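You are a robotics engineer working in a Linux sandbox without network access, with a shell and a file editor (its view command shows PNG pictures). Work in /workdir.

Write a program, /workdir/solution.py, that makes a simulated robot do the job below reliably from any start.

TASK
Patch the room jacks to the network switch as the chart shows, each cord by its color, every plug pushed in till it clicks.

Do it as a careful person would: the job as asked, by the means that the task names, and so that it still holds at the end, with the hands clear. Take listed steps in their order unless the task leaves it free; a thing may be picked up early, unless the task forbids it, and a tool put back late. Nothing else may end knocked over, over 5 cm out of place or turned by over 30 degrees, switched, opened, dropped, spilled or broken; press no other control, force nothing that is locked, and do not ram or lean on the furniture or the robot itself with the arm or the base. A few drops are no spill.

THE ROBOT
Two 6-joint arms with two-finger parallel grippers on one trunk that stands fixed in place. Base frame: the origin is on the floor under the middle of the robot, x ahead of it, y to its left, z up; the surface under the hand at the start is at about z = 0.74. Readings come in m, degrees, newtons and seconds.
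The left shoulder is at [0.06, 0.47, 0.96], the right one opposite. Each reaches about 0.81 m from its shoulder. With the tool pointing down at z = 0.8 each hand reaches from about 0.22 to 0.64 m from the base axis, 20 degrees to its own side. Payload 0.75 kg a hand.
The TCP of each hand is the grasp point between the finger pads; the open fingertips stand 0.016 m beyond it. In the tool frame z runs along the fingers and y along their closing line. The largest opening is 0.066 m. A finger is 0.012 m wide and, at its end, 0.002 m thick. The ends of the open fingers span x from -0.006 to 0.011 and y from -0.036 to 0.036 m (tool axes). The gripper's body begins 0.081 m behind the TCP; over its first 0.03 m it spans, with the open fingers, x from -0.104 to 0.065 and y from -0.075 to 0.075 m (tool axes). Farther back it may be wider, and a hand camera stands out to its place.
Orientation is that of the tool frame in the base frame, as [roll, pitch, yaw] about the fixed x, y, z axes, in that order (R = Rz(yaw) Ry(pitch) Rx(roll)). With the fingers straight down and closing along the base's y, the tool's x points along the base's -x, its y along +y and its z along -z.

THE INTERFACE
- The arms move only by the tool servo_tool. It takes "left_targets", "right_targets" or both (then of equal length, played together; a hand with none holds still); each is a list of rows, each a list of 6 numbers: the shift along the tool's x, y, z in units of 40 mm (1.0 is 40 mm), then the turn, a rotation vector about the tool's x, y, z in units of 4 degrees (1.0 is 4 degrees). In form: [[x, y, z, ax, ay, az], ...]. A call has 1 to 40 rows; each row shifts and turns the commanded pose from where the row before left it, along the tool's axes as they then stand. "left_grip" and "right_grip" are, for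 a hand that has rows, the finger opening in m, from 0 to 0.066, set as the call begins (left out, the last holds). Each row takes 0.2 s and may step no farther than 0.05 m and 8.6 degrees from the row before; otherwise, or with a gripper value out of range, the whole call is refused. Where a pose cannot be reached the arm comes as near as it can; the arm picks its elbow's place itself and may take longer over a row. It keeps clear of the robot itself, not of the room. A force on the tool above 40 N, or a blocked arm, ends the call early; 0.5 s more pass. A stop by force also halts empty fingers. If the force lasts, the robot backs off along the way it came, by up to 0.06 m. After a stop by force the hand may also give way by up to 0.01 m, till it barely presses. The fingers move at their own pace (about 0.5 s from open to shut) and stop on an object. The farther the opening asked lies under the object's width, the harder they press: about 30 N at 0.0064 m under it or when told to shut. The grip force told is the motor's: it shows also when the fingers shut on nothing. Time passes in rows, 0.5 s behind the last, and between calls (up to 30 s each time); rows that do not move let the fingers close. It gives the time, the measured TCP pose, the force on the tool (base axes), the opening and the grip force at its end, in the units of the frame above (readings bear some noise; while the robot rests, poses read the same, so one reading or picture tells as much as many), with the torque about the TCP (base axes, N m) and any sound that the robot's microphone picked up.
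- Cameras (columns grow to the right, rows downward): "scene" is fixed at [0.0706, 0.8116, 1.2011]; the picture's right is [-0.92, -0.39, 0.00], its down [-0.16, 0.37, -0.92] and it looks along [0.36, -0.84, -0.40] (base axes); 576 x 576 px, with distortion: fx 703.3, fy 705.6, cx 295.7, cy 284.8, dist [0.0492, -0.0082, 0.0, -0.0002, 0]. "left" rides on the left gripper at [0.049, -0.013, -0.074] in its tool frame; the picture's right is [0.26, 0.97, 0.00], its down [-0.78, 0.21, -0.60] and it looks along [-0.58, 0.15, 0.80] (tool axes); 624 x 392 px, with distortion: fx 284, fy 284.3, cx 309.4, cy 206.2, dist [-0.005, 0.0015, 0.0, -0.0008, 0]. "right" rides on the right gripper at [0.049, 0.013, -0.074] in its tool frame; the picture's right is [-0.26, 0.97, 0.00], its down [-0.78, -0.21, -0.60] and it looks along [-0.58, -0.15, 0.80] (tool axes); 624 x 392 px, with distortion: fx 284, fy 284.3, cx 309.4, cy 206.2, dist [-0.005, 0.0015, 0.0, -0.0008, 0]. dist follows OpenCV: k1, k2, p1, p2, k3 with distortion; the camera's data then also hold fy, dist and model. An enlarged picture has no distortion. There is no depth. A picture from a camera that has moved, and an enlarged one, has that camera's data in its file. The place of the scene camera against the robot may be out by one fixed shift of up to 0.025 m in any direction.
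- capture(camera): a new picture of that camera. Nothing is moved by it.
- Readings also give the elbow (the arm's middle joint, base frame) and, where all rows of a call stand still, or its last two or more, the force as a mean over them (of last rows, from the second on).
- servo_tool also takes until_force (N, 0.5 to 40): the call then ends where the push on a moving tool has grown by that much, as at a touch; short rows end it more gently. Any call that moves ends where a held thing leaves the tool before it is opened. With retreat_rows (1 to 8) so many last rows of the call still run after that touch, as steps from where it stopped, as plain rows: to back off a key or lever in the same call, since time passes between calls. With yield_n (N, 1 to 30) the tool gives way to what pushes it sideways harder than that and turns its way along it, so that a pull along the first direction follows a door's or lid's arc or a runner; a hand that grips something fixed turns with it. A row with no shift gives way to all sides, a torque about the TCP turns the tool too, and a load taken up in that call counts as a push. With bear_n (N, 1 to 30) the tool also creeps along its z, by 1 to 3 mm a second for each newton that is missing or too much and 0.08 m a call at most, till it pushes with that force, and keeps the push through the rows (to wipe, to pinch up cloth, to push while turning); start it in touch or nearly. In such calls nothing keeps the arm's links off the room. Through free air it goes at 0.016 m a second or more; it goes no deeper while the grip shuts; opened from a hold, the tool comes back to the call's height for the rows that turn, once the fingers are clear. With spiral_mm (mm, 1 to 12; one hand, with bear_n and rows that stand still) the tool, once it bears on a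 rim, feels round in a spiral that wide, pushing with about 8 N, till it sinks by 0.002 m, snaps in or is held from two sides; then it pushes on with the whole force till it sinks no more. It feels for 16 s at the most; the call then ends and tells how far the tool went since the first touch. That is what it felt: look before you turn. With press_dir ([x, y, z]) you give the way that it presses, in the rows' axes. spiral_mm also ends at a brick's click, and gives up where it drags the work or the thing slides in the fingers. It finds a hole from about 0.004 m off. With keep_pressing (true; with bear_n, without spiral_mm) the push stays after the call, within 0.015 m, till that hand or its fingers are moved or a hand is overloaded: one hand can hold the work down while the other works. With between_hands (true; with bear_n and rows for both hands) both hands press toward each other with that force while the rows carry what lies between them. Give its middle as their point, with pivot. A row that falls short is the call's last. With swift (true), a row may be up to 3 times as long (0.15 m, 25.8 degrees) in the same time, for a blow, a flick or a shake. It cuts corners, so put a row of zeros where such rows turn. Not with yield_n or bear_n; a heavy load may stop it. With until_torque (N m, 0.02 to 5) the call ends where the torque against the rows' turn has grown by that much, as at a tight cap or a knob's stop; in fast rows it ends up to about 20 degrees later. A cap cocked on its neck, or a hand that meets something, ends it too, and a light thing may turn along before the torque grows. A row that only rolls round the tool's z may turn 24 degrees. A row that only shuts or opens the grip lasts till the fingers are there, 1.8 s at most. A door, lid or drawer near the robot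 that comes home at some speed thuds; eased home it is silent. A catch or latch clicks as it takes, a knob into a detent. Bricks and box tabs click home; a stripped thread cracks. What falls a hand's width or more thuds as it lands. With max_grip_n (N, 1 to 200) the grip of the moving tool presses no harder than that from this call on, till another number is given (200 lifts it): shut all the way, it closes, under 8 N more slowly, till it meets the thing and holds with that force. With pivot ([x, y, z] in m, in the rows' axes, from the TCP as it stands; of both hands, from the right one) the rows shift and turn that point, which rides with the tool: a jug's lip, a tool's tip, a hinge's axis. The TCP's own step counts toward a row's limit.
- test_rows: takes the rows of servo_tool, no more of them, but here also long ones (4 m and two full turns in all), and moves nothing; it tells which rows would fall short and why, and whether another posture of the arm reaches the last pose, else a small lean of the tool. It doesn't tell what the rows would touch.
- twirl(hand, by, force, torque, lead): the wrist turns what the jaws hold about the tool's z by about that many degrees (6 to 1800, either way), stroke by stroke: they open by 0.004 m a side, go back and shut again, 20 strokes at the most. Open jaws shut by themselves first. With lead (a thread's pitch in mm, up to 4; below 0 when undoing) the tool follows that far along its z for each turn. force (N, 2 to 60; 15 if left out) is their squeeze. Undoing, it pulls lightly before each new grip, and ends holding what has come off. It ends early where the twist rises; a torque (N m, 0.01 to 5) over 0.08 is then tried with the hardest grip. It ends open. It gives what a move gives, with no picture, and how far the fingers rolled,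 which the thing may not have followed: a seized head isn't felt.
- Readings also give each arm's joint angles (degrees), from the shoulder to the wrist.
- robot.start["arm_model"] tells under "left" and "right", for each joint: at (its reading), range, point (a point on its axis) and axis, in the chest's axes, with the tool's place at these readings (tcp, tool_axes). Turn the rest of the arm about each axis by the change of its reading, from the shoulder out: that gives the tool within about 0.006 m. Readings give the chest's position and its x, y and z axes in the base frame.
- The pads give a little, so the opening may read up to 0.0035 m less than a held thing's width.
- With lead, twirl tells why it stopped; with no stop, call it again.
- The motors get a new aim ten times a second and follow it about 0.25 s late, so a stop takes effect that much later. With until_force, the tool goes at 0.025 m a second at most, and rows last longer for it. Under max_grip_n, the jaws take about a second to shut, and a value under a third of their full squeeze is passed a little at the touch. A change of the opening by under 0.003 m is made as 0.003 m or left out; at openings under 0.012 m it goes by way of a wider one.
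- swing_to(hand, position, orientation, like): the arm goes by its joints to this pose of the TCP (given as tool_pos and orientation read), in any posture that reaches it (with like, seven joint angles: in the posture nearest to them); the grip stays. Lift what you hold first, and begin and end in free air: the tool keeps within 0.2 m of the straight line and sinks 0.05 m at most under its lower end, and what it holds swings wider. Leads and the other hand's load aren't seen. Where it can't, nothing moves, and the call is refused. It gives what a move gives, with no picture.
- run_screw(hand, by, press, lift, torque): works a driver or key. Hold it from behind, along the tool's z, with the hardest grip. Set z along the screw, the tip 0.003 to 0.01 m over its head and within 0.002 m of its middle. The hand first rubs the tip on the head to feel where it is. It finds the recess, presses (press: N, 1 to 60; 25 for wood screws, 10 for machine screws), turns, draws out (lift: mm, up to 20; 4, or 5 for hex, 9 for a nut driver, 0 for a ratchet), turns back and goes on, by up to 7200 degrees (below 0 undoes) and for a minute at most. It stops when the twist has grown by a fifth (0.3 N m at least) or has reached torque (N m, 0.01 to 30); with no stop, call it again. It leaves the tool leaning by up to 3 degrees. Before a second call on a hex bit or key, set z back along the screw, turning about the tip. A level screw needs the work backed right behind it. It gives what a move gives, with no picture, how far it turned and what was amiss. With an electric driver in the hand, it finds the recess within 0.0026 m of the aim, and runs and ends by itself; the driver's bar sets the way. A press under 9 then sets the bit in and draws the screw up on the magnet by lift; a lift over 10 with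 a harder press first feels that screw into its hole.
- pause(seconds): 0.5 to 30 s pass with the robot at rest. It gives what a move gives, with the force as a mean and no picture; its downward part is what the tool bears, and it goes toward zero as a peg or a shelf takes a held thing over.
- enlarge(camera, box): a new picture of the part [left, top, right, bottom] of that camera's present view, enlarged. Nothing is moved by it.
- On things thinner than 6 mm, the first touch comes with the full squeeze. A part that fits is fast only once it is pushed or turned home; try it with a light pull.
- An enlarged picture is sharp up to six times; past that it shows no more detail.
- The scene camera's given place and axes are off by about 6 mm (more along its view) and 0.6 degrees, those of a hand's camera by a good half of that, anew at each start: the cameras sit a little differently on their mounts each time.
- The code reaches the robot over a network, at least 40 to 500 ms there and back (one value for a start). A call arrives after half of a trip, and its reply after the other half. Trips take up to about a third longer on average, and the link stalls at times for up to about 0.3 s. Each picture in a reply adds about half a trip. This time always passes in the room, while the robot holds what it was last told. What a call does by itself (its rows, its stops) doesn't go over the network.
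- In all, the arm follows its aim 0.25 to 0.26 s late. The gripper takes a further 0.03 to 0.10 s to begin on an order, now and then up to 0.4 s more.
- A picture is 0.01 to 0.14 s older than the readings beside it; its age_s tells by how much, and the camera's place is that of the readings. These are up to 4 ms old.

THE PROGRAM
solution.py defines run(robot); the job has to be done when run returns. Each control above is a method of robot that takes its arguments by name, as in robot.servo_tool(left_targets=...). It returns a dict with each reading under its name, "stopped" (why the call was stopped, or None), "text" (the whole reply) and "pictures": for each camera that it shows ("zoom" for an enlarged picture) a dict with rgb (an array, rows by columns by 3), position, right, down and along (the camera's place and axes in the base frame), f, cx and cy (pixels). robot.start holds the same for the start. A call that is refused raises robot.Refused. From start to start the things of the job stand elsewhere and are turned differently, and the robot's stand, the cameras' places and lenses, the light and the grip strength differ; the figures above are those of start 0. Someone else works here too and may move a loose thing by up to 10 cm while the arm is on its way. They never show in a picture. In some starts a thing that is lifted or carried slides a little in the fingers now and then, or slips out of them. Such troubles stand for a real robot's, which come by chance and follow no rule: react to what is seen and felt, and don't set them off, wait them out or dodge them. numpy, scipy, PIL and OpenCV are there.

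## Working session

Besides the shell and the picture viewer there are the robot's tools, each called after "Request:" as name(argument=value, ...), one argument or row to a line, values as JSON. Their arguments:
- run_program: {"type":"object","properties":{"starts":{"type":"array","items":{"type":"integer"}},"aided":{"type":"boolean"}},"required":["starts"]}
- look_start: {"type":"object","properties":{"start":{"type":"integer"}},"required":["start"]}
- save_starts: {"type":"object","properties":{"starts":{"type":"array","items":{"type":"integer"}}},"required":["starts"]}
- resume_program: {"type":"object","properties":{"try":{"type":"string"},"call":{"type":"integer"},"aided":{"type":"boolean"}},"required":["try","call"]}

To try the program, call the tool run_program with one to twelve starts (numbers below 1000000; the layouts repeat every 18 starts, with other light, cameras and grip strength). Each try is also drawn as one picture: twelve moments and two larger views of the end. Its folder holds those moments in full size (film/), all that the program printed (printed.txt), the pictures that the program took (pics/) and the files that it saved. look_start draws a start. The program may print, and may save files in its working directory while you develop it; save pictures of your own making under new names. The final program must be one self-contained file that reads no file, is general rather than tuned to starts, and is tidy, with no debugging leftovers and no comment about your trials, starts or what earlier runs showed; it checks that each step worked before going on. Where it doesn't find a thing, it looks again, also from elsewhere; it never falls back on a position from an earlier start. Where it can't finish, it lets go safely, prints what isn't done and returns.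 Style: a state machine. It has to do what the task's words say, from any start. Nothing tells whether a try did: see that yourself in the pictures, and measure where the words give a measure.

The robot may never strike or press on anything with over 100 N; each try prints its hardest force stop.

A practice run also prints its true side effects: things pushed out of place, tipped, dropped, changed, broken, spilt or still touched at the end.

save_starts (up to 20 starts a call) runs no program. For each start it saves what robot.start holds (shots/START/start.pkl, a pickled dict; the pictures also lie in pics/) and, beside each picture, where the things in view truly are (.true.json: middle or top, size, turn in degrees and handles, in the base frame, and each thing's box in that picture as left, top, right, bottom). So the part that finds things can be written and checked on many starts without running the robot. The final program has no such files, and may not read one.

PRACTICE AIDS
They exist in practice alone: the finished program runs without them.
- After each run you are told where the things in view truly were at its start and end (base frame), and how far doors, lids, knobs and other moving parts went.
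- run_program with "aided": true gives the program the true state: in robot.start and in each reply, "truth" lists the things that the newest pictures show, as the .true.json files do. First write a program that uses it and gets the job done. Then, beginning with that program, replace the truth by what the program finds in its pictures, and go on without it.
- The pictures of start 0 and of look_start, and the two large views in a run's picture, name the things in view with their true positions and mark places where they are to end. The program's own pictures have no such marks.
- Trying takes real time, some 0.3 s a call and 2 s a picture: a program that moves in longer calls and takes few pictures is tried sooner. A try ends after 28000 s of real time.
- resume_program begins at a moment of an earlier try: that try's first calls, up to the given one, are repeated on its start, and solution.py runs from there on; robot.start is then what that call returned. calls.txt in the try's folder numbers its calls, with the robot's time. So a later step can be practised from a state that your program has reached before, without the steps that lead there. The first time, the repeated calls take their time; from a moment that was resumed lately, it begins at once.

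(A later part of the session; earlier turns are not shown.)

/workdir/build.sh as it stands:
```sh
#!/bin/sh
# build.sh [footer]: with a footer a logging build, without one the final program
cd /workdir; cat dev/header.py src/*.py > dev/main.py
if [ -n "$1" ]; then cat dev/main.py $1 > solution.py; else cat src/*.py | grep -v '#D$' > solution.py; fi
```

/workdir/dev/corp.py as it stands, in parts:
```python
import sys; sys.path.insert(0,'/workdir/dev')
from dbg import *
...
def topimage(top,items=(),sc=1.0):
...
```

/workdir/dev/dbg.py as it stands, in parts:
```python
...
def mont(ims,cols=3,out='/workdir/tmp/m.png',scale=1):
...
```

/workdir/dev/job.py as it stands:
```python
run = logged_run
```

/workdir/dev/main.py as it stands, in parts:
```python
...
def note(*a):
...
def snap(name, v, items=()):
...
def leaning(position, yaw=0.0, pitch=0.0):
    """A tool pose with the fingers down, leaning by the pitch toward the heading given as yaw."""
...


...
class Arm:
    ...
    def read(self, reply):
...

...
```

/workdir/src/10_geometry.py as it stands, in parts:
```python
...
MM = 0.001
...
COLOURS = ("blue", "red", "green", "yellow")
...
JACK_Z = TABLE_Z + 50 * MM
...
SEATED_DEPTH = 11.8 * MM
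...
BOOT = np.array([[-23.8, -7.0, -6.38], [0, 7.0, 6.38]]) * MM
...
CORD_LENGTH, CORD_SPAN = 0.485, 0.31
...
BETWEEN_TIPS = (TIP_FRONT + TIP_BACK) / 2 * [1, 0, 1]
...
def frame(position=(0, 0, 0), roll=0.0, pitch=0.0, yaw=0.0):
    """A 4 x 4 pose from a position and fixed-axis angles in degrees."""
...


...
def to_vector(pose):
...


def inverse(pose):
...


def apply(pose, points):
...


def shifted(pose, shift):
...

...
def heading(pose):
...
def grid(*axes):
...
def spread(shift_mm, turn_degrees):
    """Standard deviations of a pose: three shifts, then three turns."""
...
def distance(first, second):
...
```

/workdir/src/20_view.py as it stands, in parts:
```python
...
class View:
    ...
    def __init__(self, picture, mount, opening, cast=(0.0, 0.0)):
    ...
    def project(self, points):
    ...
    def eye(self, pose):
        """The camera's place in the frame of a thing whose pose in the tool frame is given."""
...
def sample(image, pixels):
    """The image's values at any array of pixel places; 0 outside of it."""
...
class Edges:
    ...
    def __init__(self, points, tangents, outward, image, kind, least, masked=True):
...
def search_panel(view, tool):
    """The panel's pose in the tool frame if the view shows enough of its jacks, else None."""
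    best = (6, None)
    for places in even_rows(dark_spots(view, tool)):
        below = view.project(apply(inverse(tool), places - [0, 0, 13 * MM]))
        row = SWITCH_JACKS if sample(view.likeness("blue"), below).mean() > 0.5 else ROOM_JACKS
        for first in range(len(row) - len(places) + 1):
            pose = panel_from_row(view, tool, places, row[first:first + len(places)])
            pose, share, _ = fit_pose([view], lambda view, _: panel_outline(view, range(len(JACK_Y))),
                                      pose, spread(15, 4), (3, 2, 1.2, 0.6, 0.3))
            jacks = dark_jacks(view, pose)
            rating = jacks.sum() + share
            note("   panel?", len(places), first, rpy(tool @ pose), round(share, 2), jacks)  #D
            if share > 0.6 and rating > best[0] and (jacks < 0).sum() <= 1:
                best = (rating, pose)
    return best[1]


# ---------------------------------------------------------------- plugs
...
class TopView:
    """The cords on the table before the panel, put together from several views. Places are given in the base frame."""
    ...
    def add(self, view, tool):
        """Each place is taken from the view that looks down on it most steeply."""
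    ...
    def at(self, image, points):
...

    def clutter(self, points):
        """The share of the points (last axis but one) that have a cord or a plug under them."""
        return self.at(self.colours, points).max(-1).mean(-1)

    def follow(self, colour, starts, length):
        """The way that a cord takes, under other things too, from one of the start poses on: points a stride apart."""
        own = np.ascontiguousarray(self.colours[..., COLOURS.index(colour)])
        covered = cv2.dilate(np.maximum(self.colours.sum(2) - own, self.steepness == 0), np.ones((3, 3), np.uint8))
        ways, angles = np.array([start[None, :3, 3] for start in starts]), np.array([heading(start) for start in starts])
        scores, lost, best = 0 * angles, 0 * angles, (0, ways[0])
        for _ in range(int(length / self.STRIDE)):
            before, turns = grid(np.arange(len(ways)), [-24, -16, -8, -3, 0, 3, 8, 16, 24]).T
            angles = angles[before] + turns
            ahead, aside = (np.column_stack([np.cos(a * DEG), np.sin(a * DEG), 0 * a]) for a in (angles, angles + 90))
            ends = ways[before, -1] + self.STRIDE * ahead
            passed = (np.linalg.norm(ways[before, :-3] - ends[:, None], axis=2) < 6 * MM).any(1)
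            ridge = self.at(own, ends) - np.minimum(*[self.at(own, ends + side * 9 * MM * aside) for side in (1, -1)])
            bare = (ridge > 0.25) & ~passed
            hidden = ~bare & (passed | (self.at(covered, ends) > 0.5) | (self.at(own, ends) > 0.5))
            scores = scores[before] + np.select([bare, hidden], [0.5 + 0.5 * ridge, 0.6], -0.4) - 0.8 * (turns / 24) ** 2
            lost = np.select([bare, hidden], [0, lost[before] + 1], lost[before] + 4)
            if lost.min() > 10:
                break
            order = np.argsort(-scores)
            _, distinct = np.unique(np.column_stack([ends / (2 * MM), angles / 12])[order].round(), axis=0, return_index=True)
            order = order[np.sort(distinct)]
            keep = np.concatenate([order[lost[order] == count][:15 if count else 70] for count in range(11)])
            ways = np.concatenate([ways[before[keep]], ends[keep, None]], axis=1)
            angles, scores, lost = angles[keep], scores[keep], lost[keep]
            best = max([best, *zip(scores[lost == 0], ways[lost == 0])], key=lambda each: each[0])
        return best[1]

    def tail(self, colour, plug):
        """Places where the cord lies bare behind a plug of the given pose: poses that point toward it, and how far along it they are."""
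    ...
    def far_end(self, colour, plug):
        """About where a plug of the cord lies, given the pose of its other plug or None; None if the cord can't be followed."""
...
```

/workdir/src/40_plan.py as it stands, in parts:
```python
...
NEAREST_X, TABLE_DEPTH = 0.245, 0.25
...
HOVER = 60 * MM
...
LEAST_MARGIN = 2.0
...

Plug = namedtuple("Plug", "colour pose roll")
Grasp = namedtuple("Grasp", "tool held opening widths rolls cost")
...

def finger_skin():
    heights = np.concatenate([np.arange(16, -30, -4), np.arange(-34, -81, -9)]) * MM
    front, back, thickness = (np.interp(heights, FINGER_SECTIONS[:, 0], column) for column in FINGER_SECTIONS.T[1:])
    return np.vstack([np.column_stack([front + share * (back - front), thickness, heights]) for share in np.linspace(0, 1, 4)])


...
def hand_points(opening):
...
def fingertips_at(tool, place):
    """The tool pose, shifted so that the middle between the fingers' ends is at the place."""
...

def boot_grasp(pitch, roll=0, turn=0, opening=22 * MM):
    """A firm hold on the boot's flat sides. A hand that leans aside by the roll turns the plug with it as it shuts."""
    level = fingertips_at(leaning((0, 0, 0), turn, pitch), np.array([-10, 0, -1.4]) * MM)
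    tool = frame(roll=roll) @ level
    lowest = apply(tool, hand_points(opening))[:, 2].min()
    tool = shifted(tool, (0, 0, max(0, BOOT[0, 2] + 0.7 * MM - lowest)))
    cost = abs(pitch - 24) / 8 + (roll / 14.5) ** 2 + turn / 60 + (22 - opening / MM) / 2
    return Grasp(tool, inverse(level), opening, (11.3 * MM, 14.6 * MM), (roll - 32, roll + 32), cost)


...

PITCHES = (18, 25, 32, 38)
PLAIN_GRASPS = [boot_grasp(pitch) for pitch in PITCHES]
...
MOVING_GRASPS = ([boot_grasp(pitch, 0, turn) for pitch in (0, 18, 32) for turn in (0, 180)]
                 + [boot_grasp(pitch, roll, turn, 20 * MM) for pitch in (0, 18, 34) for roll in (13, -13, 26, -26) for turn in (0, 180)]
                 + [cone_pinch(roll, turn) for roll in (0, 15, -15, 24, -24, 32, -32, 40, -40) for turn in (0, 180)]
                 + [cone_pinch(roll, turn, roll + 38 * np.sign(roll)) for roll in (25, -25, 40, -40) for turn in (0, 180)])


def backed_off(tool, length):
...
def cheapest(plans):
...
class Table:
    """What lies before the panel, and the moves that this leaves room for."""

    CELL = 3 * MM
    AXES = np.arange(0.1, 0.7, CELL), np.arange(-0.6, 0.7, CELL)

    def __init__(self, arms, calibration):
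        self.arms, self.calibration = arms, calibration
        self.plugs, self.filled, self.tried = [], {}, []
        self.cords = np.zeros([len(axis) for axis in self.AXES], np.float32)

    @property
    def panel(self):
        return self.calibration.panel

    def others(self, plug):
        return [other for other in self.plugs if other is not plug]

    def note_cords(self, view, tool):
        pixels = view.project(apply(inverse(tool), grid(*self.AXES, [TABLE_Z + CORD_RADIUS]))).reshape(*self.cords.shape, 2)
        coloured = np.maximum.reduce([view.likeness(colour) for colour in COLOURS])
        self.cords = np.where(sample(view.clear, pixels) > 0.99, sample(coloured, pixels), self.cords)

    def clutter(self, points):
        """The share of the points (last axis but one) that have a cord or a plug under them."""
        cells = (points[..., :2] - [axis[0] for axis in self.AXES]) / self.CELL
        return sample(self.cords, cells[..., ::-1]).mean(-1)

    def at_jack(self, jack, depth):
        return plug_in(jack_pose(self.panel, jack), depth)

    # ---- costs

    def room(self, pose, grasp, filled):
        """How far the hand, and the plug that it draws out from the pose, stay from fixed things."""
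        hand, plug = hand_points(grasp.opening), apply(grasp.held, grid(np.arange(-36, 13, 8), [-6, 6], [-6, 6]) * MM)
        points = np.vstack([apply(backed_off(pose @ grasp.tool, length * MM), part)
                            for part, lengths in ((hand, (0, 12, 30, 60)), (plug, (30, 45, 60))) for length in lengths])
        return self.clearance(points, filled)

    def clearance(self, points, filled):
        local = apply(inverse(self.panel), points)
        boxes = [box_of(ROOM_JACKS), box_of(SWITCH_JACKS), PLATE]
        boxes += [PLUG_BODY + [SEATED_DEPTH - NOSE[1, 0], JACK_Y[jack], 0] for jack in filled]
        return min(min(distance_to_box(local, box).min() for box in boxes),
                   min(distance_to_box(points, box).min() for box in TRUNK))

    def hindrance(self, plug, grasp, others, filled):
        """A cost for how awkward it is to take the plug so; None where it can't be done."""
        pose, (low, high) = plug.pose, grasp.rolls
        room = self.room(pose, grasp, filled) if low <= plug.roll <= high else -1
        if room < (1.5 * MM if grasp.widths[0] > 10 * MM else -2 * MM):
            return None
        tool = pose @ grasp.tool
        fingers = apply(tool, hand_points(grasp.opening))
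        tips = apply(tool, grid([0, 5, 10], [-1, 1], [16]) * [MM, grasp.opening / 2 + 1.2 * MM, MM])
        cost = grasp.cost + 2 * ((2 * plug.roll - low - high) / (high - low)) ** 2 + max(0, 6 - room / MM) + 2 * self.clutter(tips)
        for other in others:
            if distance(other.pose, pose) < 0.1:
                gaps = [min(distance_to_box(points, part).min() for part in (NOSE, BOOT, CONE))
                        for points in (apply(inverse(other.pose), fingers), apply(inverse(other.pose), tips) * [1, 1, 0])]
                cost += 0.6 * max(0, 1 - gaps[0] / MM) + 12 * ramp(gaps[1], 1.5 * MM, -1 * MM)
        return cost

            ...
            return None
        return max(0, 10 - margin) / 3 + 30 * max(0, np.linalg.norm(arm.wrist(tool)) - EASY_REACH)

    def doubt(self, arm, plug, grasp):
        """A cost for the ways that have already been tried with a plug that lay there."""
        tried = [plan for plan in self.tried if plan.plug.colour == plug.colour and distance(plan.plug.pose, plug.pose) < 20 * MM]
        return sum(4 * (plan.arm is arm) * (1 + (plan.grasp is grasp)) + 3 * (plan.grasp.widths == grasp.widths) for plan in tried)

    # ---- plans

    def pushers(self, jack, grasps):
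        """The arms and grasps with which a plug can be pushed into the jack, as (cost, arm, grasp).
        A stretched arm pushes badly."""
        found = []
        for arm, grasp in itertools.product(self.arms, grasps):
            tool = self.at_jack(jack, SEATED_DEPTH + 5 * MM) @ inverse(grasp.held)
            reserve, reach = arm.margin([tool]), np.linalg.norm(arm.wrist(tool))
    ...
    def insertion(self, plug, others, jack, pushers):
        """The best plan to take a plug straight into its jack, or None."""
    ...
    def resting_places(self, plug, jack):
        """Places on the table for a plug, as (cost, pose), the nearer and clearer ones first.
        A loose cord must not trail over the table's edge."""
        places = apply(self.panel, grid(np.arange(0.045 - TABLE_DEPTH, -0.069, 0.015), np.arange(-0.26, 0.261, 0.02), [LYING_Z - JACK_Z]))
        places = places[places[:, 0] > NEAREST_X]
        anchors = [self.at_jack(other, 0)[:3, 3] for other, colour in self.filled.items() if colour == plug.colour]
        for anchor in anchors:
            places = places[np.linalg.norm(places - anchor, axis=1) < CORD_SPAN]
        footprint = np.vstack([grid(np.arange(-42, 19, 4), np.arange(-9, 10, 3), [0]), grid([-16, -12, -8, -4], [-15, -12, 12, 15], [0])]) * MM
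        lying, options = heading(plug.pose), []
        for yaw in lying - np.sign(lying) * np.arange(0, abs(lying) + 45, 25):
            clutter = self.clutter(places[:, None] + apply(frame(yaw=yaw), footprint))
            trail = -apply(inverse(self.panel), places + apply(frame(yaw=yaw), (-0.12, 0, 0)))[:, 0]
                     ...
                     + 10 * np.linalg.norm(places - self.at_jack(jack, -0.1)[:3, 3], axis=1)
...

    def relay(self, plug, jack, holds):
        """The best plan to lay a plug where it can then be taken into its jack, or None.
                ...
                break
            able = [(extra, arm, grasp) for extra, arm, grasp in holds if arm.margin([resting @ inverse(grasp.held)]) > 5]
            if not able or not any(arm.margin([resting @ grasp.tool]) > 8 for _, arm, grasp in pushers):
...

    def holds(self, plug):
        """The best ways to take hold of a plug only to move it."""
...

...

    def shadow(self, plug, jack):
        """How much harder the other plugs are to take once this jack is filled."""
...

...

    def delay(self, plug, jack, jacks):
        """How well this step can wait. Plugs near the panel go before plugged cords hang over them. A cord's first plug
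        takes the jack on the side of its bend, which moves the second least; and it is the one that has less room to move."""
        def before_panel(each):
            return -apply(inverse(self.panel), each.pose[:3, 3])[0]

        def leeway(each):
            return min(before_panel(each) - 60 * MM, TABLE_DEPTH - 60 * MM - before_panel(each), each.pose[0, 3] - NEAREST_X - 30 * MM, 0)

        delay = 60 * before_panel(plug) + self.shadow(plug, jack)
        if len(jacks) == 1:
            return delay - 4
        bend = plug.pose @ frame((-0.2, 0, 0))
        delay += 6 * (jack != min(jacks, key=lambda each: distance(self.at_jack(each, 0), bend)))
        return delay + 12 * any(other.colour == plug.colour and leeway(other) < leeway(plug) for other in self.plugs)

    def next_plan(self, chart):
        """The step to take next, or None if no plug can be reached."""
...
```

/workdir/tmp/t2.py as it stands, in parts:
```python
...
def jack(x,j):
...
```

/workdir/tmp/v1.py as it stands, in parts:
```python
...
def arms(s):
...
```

View /workdir/tmp/m.png

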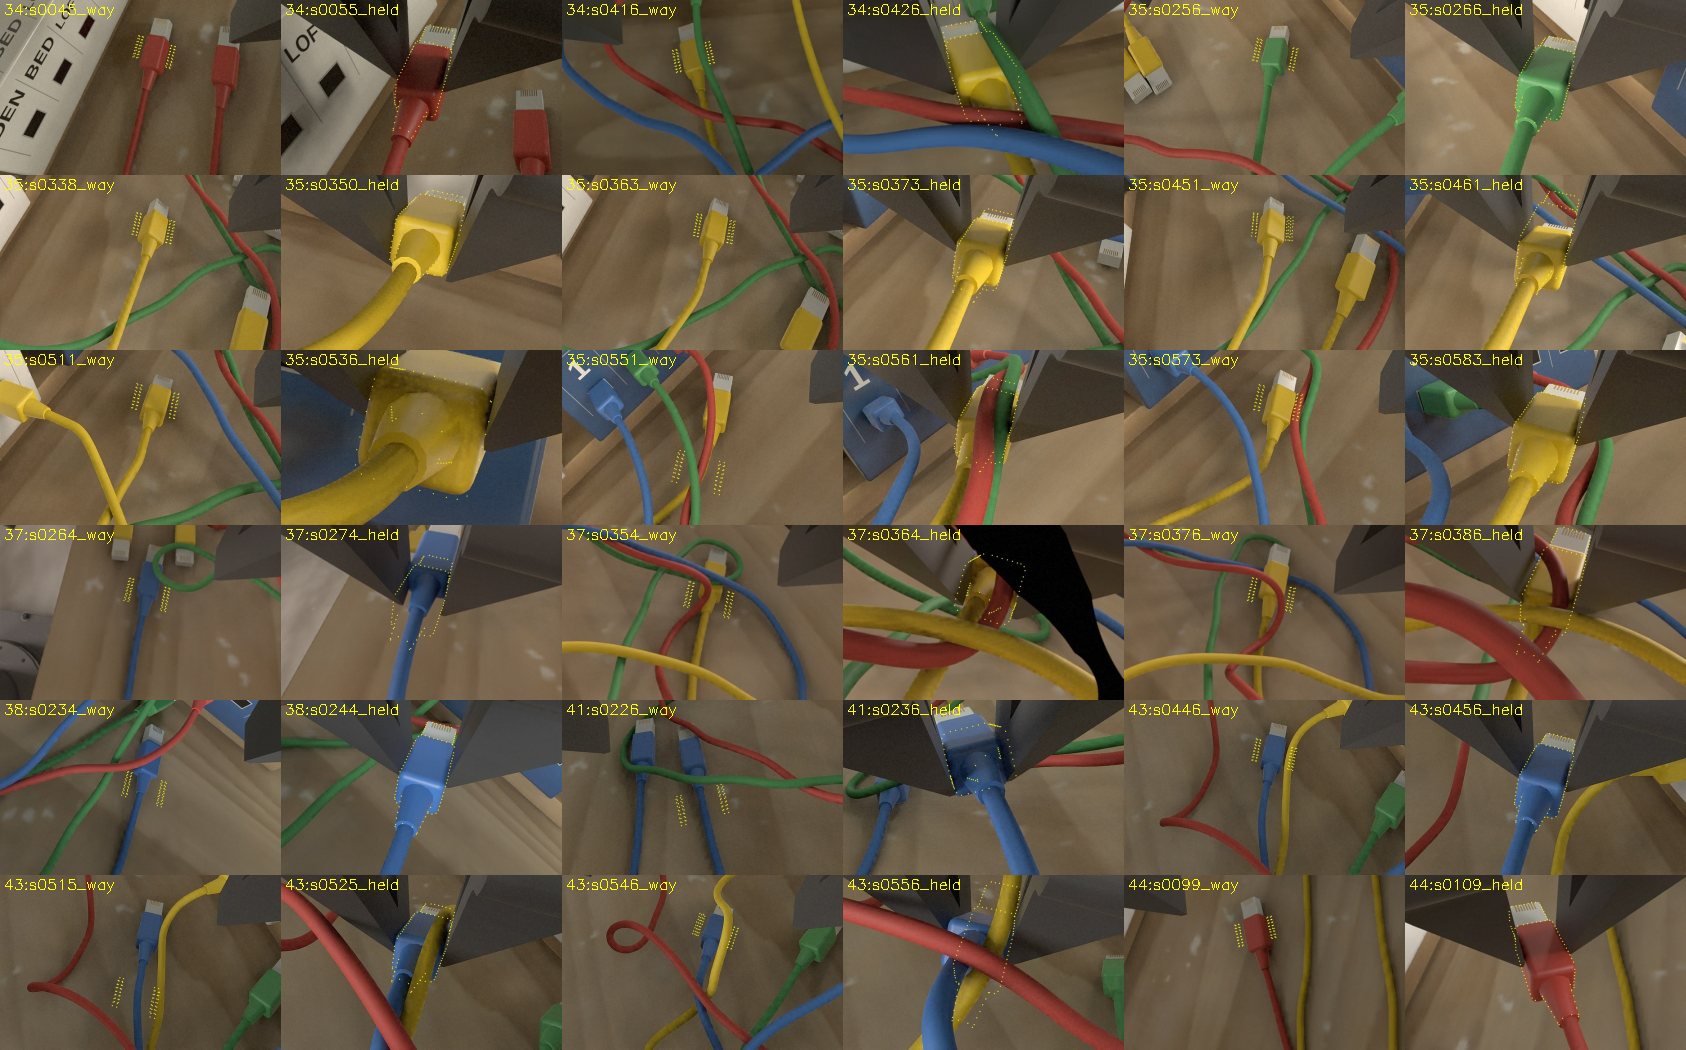

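```bash
cd /workdir; python3 - <<'E'
p='src/40_plan.py'; s=open(p).read()
def rep(a,b,cnt=1):
    global s
    assert s.count(a)>=1,a
    s=s.replace(a,b) if cnt==0 else s.replace(a,b,cnt)
def between(a,b,new):
    global s
    i=s.index(a); j=s.index(b,i); s=s[:i]+new+s[j:]
between('Plug = namedtuple','def finger_skin','''# What the closed fingers may read with the boot, the cone or the cord between them.
ON_BOOT, ON_CONE, ON_CORD = (11.3 * MM, 14.6 * MM), (3.5 * MM, 14.6 * MM), (1 * MM, 6.5 * MM)

# A plug that isn't sure has only been inferred from the run of its cord.
Plug = namedtuple("Plug", "colour pose roll sure", defaults=(0.0, True))
# tool and spot (what the fingers aim at) are poses in the plug's frame; held is the plug's pose in the tool frame.
Grasp = namedtuple("Grasp", "tool held opening widths rolls cost spot", defaults=(np.eye(4),))
# A plan with a resting place lays the plug down there; one without takes it into the jack.
Plan = namedtuple("Plan", "arm plug jack grasp resting cost")


''')
between('def boot_grasp','PITCHES =','''def touching(tool, opening):
    """The tool pose (frame of a lying plug), raised or lowered till the hand touches the table."""
    return shifted(tool, (0, 0, BOOT[0, 2] - apply(tool, hand_points(opening))[:, 2].min()))


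def boot_grasp(pitch, roll=0, turn=0, opening=22 * MM):
    """A firm hold on the boot's flat sides. A hand that leans aside by the roll turns the plug with it as it shuts."""
    level = touching(fingertips_at(leaning((0, 0, 0), turn, pitch), (-10 * MM, 0, 0)), opening)
    cost = abs(pitch - 24) / 8 + (roll / 14.5) ** 2 + turn / 60 + (22 - opening / MM) / 2
    return Grasp(touching(frame(roll=roll) @ level, opening), inverse(level), opening, ON_BOOT, (roll - 32, roll + 32), cost)


def cone_pinch(roll, turn, undone=0):
    """A hold on the round cone, which stays as it lies however the hand leans aside.
    A plug that lies on its side or its back is laid down with so much of its roll undone."""
    tool = frame(roll=roll) @ leaning((0, 0, 0), turn)
    tool = fingertips_at(tool, np.array([-31.5 * MM, 0, 0]) + 5 * MM * tool[:3, 2])
    rolls = sorted(np.sign(undone) * np.array([45, 180])) if undone else (-60, 60)
    held = inverse(touching(tool, 7.5 * MM)) @ frame(roll=undone)
    return Grasp(touching(tool, 16 * MM), held, 16 * MM, ON_CONE, rolls, 4 + abs(roll) / 10 + turn / 180)


def cord_pinch(roll, pitch, turn):
    """A hold on a cord that lies on the table, in the frame of the spot that is pinched."""
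    tool = fingertips_at(frame(roll=roll) @ leaning((0, 0, 0), turn, pitch), (0, 0, 0))
    cost = 7 + (roll / 14) ** 2 + abs(pitch) / 20 + turn / 180
    return Grasp(touching(tool, 15 * MM), inverse(touching(tool, 4 * MM)), 15 * MM, ON_CORD, (-180, 180), cost)


''')
rep('''for roll in (25, -25, 40, -40) for turn in (0, 180)])
''','''for roll in (25, -25, 40, -40) for turn in (0, 180)])
CORD_PINCHES = [cord_pinch(*angles) for angles in itertools.product((0, 16, -16), (0, 25, -20), (0, 180))]
''')
between('    CELL = 3 * MM','    @property','''    def __init__(self, arms, calibration):
        self.arms, self.calibration = arms, calibration
        self.plugs, self.filled, self.tried, self.top = [], {}, [], None

''')
between('    def note_cords','    def at_jack','')
rep('''    # ---- costs
''','''    def seated(self, colour):
        """The poses of the plugs of this colour that are in their jacks."""
        return [self.at_jack(jack, SEATED_DEPTH) for jack, each in self.filled.items() if each == colour]

    def unseen(self, colour):
        return 2 - len(self.seated(colour)) - sum(plug.colour == colour for plug in self.plugs)

    def inferred(self, colour):
        """The plugs of this colour that haven't been seen, as far as their cord leads to them."""
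        known, found = self.seated(colour) + [plug.pose for plug in self.plugs if plug.colour == colour] or [None], []
        for _ in range(self.unseen(colour)):
            known.append(self.top.far_end(colour, known[-1]))
            if known[-1] is None:
                break
            found.append(Plug(colour, known[-1], sure=False))
        return found

    # ---- costs
''')
between('    def room','    def clearance','''    def room(self, pose, grasp, filled):
        """How far the hand, and the plug that it draws out from the pose, stay from fixed things."""
        parts = [(hand_points(grasp.opening), (0, 12, 30, 60))]
        if grasp.widths != ON_CORD:
            parts.append((apply(grasp.held, grid(np.arange(-36, 13, 8), [-6, 6], [-6, 6]) * MM), (30, 45, 60)))
        points = [apply(backed_off(pose @ grasp.tool, length * MM), part) for part, lengths in parts for length in lengths]
        return self.clearance(np.vstack(points), filled)

''')
rep('''        room = self.room(pose, grasp, filled) if low <= plug.roll <= high else -1
        if room < (1.5 * MM if grasp.widths[0] > 10 * MM else -2 * MM):
''','''        room = self.room(pose, grasp, filled) if low <= plug.roll <= high and (plug.sure or grasp.widths == ON_CORD) else -1
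        if room < (-2 * MM if grasp.widths == ON_CONE else 1.5 * MM):
''')
rep("+ 2 * self.clutter(tips)","+ 2 * self.top.clutter(tips)")
rep("if distance(other.pose, pose) < 0.1:","if distance(other.pose, tool) < 0.1:")
between('    def doubt','    # ---- plans','''    def tries(self, plug):
        """The plans that have been tried with a plug that lay there."""
        return [plan for plan in self.tried if plan.plug.colour == plug.colour and distance(plan.plug.pose, plug.pose) < 20 * MM]

    def doubt(self, arm, plug, grasp):
        """A cost for how much a grasp is like those that have been tried."""
        def alike(other):
            return np.linalg.norm(to_vector(inverse(other.tool) @ grasp.tool) / spread(15, 12)) < 1

        return sum((2 + 4 * alike(plan.grasp)) * (plan.arm is arm) + 4 * (plan.grasp.widths == grasp.widths) for plan in self.tries(plug))

''')
between('        anchors = [self.at_jack(other, 0)','        footprint','''        anchors = [pose[:3, 3] for pose in self.seated(plug.colour)]
''')
rep('''        for yaw in lying - np.sign(lying) * np.arange(0, abs(lying) + 45, 25):
            clutter = self.clutter(''','''        for yaw in lying - np.copysign(1, lying) * np.arange(-50 * (abs(lying) < 60), abs(lying) + 55, 25):
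            clutter = self.top.clutter(''')
rep('''    def relay(self, plug, jack, holds):''','''    def can_lay(self, arm, plug, grasp, resting):
        """Whether the arm reaches the resting place, over the table and without pulling at the cord's other plug."""
        spot = resting @ grasp.spot
        return (all(distance(spot, anchor) < CORD_SPAN - 0.6 * distance(spot, resting) for anchor in self.seated(plug.colour))
                and apply(inverse(self.panel), spot[:3, 3])[0] > 20 * MM - TABLE_DEPTH
                and arm.margin([resting @ inverse(grasp.held)]) > 5)

    def relay(self, plug, jack, holds):''')
between("            able = [(extra, arm, grasp)","        return best\n\n    def holds",'''            if not any(arm.margin([resting @ grasp.tool]) > 8 for _, arm, grasp in pushers):
                continue
            able = ((extra, arm, grasp) for extra, arm, grasp in holds if self.can_lay(arm, plug, grasp, resting)
                    and self.room(resting, grasp._replace(tool=inverse(grasp.held), opening=36 * MM), self.filled) > 4 * MM)
            for extra, arm, grasp in itertools.islice(able, 3):
                strain = self.strain(arm, plug.pose @ grasp.tool, grasp.held, resting)
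                if strain is not None:
                    onward = self.insertion(Plug(plug.colour, resting), self.others(plug), jack, pushers)
                    best = cheapest([best, onward and Plan(arm, plug, jack, grasp, resting, cost + extra + strain + onward.cost)])
                    weighed += bool(onward)
                    break
''')
between('    def holds','    def shadow','''    def tail_pinches(self, plug):
        """Grasps of the cord behind a plug, where no other cord lies near."""
        surroundings, grasps = grid(np.arange(-12, 13, 3), np.arange(-12, 13, 3), [0]) * MM, []
        for pose, along in self.top.tail(plug.colour, plug.pose):
            spot = inverse(plug.pose) @ pose
            cost = along / (25 * MM) + 30 * self.top.clutter(apply(pose, surroundings), plug.colour)
            grasps += [pinch._replace(tool=spot @ pinch.tool, held=pinch.held @ inverse(spot), cost=pinch.cost + cost, spot=spot)
                       for pinch in CORD_PINCHES]
        return grasps

    def holds(self, plug):
        """The best ways to take hold of a plug only to move it."""
        holds = []
        for grasp in MOVING_GRASPS + self.tail_pinches(plug):
            tight, tool = self.hindrance(plug, grasp, self.others(plug), self.filled), plug.pose @ grasp.tool
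            for arm in self.arms * (tight is not None):
                margin = arm.margin([tool, backed_off(tool, HOVER)])
                if margin > LEAST_MARGIN:
                    holds.append((tight + max(0, 10 - margin) / 3 + self.doubt(arm, plug, grasp), arm, grasp))
        return sorted(holds, key=lambda hold: hold[0])[:14]

    def way_in(self, plan, view, spot):
        """From a peephole view of the spot to be gripped (levelled, tool frame): how far behind it the fingers come down,
        to slide in under the cords that lie across it, and how far they draw it out from under them before they lift it.
        None if cords are in the way wherever they come down, unless much else has been tried."""
        grasp, tool = plan.grasp, inverse(plan.grasp.spot) @ plan.grasp.tool
        along, heights = np.linspace(-2, 12, 8) * MM, np.array([16, 4]) * MM
        ends = grid(along, np.outer([-1, 1], grasp.opening / 2 + np.array([0, 2.5]) * MM).ravel(), heights)
        gap = grid(along, np.linspace(-0.5, 0.5, 9) * grasp.opening, heights)
        cords, foreign = view.cords(COLOURS), view.cords(set(COLOURS) - {plan.plug.colour})

        def possible(back):
            pose = plan.plug.pose @ grasp.spot @ frame((-back, 0, 0))
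            return (self.room(pose, grasp._replace(tool=tool), self.filled) > 3 * MM
                    and plan.arm.margin([pose @ tool, backed_off(pose @ tool, HOVER)]) > LEAST_MARGIN)

        def in_the_way(back):
            landed = spot @ frame((-back, 0, 0)) @ tool
            return sum(weight * sample(image, view.project(apply(landed, points))).mean()
                       for image, points, weight in ((cords, ends, 1), (foreign, gap, 3)))

        backs = [0, *itertools.takewhile(possible, np.arange(6, 43, 4) * MM)]
        landings = [back for back in backs if back < 60 * MM + apply(tool, BETWEEN_TIPS)[0]] if grasp.widths != ON_CORD else [0]
        landing = min(landings, key=lambda back: in_the_way(back) + 2.5 * back + 0.04 * (back > 0))
        covered = sample(foreign, view.project(apply(spot, grid(np.arange(-24, 15, 2), [-4, 4], [6]) * MM))).sum() > 1.5
        note("  way in", [round(float(in_the_way(b)), 2) for b in backs], round(landing / MM), covered)  #D
        snap("way", view, [(apply(spot @ frame((-landing, 0, 0)) @ tool, ends), (0, 255, 255))])  #D
        if in_the_way(landing) > 0.12 + 0.1 * max(0, len(self.tries(plan.plug)) - 4):
            return None
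        return landing, backs[-1] if covered or landing or grasp.widths == ON_CORD else 0

''')
between('    def delay','    def next_plan','''    def delay(self, plug, jack, jacks):
        """How well this step can wait. Plugs near the panel go before plugged cords hang over them. A cord's first plug
        is the one that turns away from the second as it turns to the panel, and it takes the jack that lies away from it."""
        before_panel = -apply(inverse(self.panel), plug.pose[:3, 3])[0]
        delay = 60 * before_panel + self.shadow(plug, jack)
        if self.tried and self.tried[-1].plug.colour == plug.colour and self.tried[-1].jack == jack and not self.tries(plug):
            delay -= 15
        if len(jacks) == 1:
            return delay - 8 * (before_panel < 0.14)
        turn = heading(inverse(self.panel) @ plug.pose)
        side = next((apply(inverse(plug.pose), other.pose[:3, 3])[1] for other in self.others(plug) if other.colour == plug.colour), turn)
        return delay + 14 * (side * turn < 0) + 6 * (jack != (max(jacks) if side > 0 else min(jacks)))

''')
open(p,'w').write(s)

p='src/20_view.py'; s=open(p).read()
between('    def clutter','    def follow','''    def clutter(self, points, but=None):
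        """The share of the points (last axis but one) that have a cord or a plug under them, but of the given colour."""
        return (self.at(self.colours, points) * [colour != but for colour in COLOURS]).max(-1).mean(-1)

''')
open(p,'w').write(s)
E
cat > tmp/y4.py <<'E'
import sys; sys.path.insert(0,'/workdir/tmp'); sys.path.insert(0,'/workdir/dev')
from corp import *
from v1 import arms
A=arms(0); ims=[]
for (yaw,views) in [(-10,((-.157,.21,11),(-.186,.19,-10))),(-15,((-.16,.21,9),(-.188,.19,-11))),(-5,((-.16,.21,9),(-.188,.19,-11)))]:
  for a in A:
    P=frame((.466,.025,JACK_Z)); top=TopView(P); n=[]
    for x,z,p in views:
        top.add(a.lens,P@leaning((x,0,z),yaw*a.side,p)); 
    print([round(a.margin([frame((X,Y,JACK_Z))@leaning((x,0,z),yaw*a.side,p)])) for x,z,p in views for X,Y in((.416,.175),(.416,.025),(.466,-.025),(.516,.025),(.516,.175))])
    im=topimage(top,[(apply(P,grid([-.25,-.2,-.1,0],np.arange(-.3,.31,.1),[-.048])),(255,255,255),2)],0.7); cv2.putText(im,f'{yaw} {a.name}',(3,14),0,0.45,(255,255,255),1); ims.append(im)
mont(ims,2)
E
./build.sh dev/job.py; python3 tmp/y4.py
```

```text
[52, 41, 27, 36, 51, 40, 30, 8, 18, 35]
[-5, 34, 40, 8, -5, -5, 21, 25, -5, -5]
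[51, 41, 27, 35, 50, 39, 28, -1, 16, 33]
[-5, 33, 39, 5, -5, -5, 19, 23, -5, -5]
[50, 39, 24, 33, 48, 40, 30, 10, 19, 35]
[-5, 31, 37, -5, -5, -5, 22, 26, -5, -5]
```

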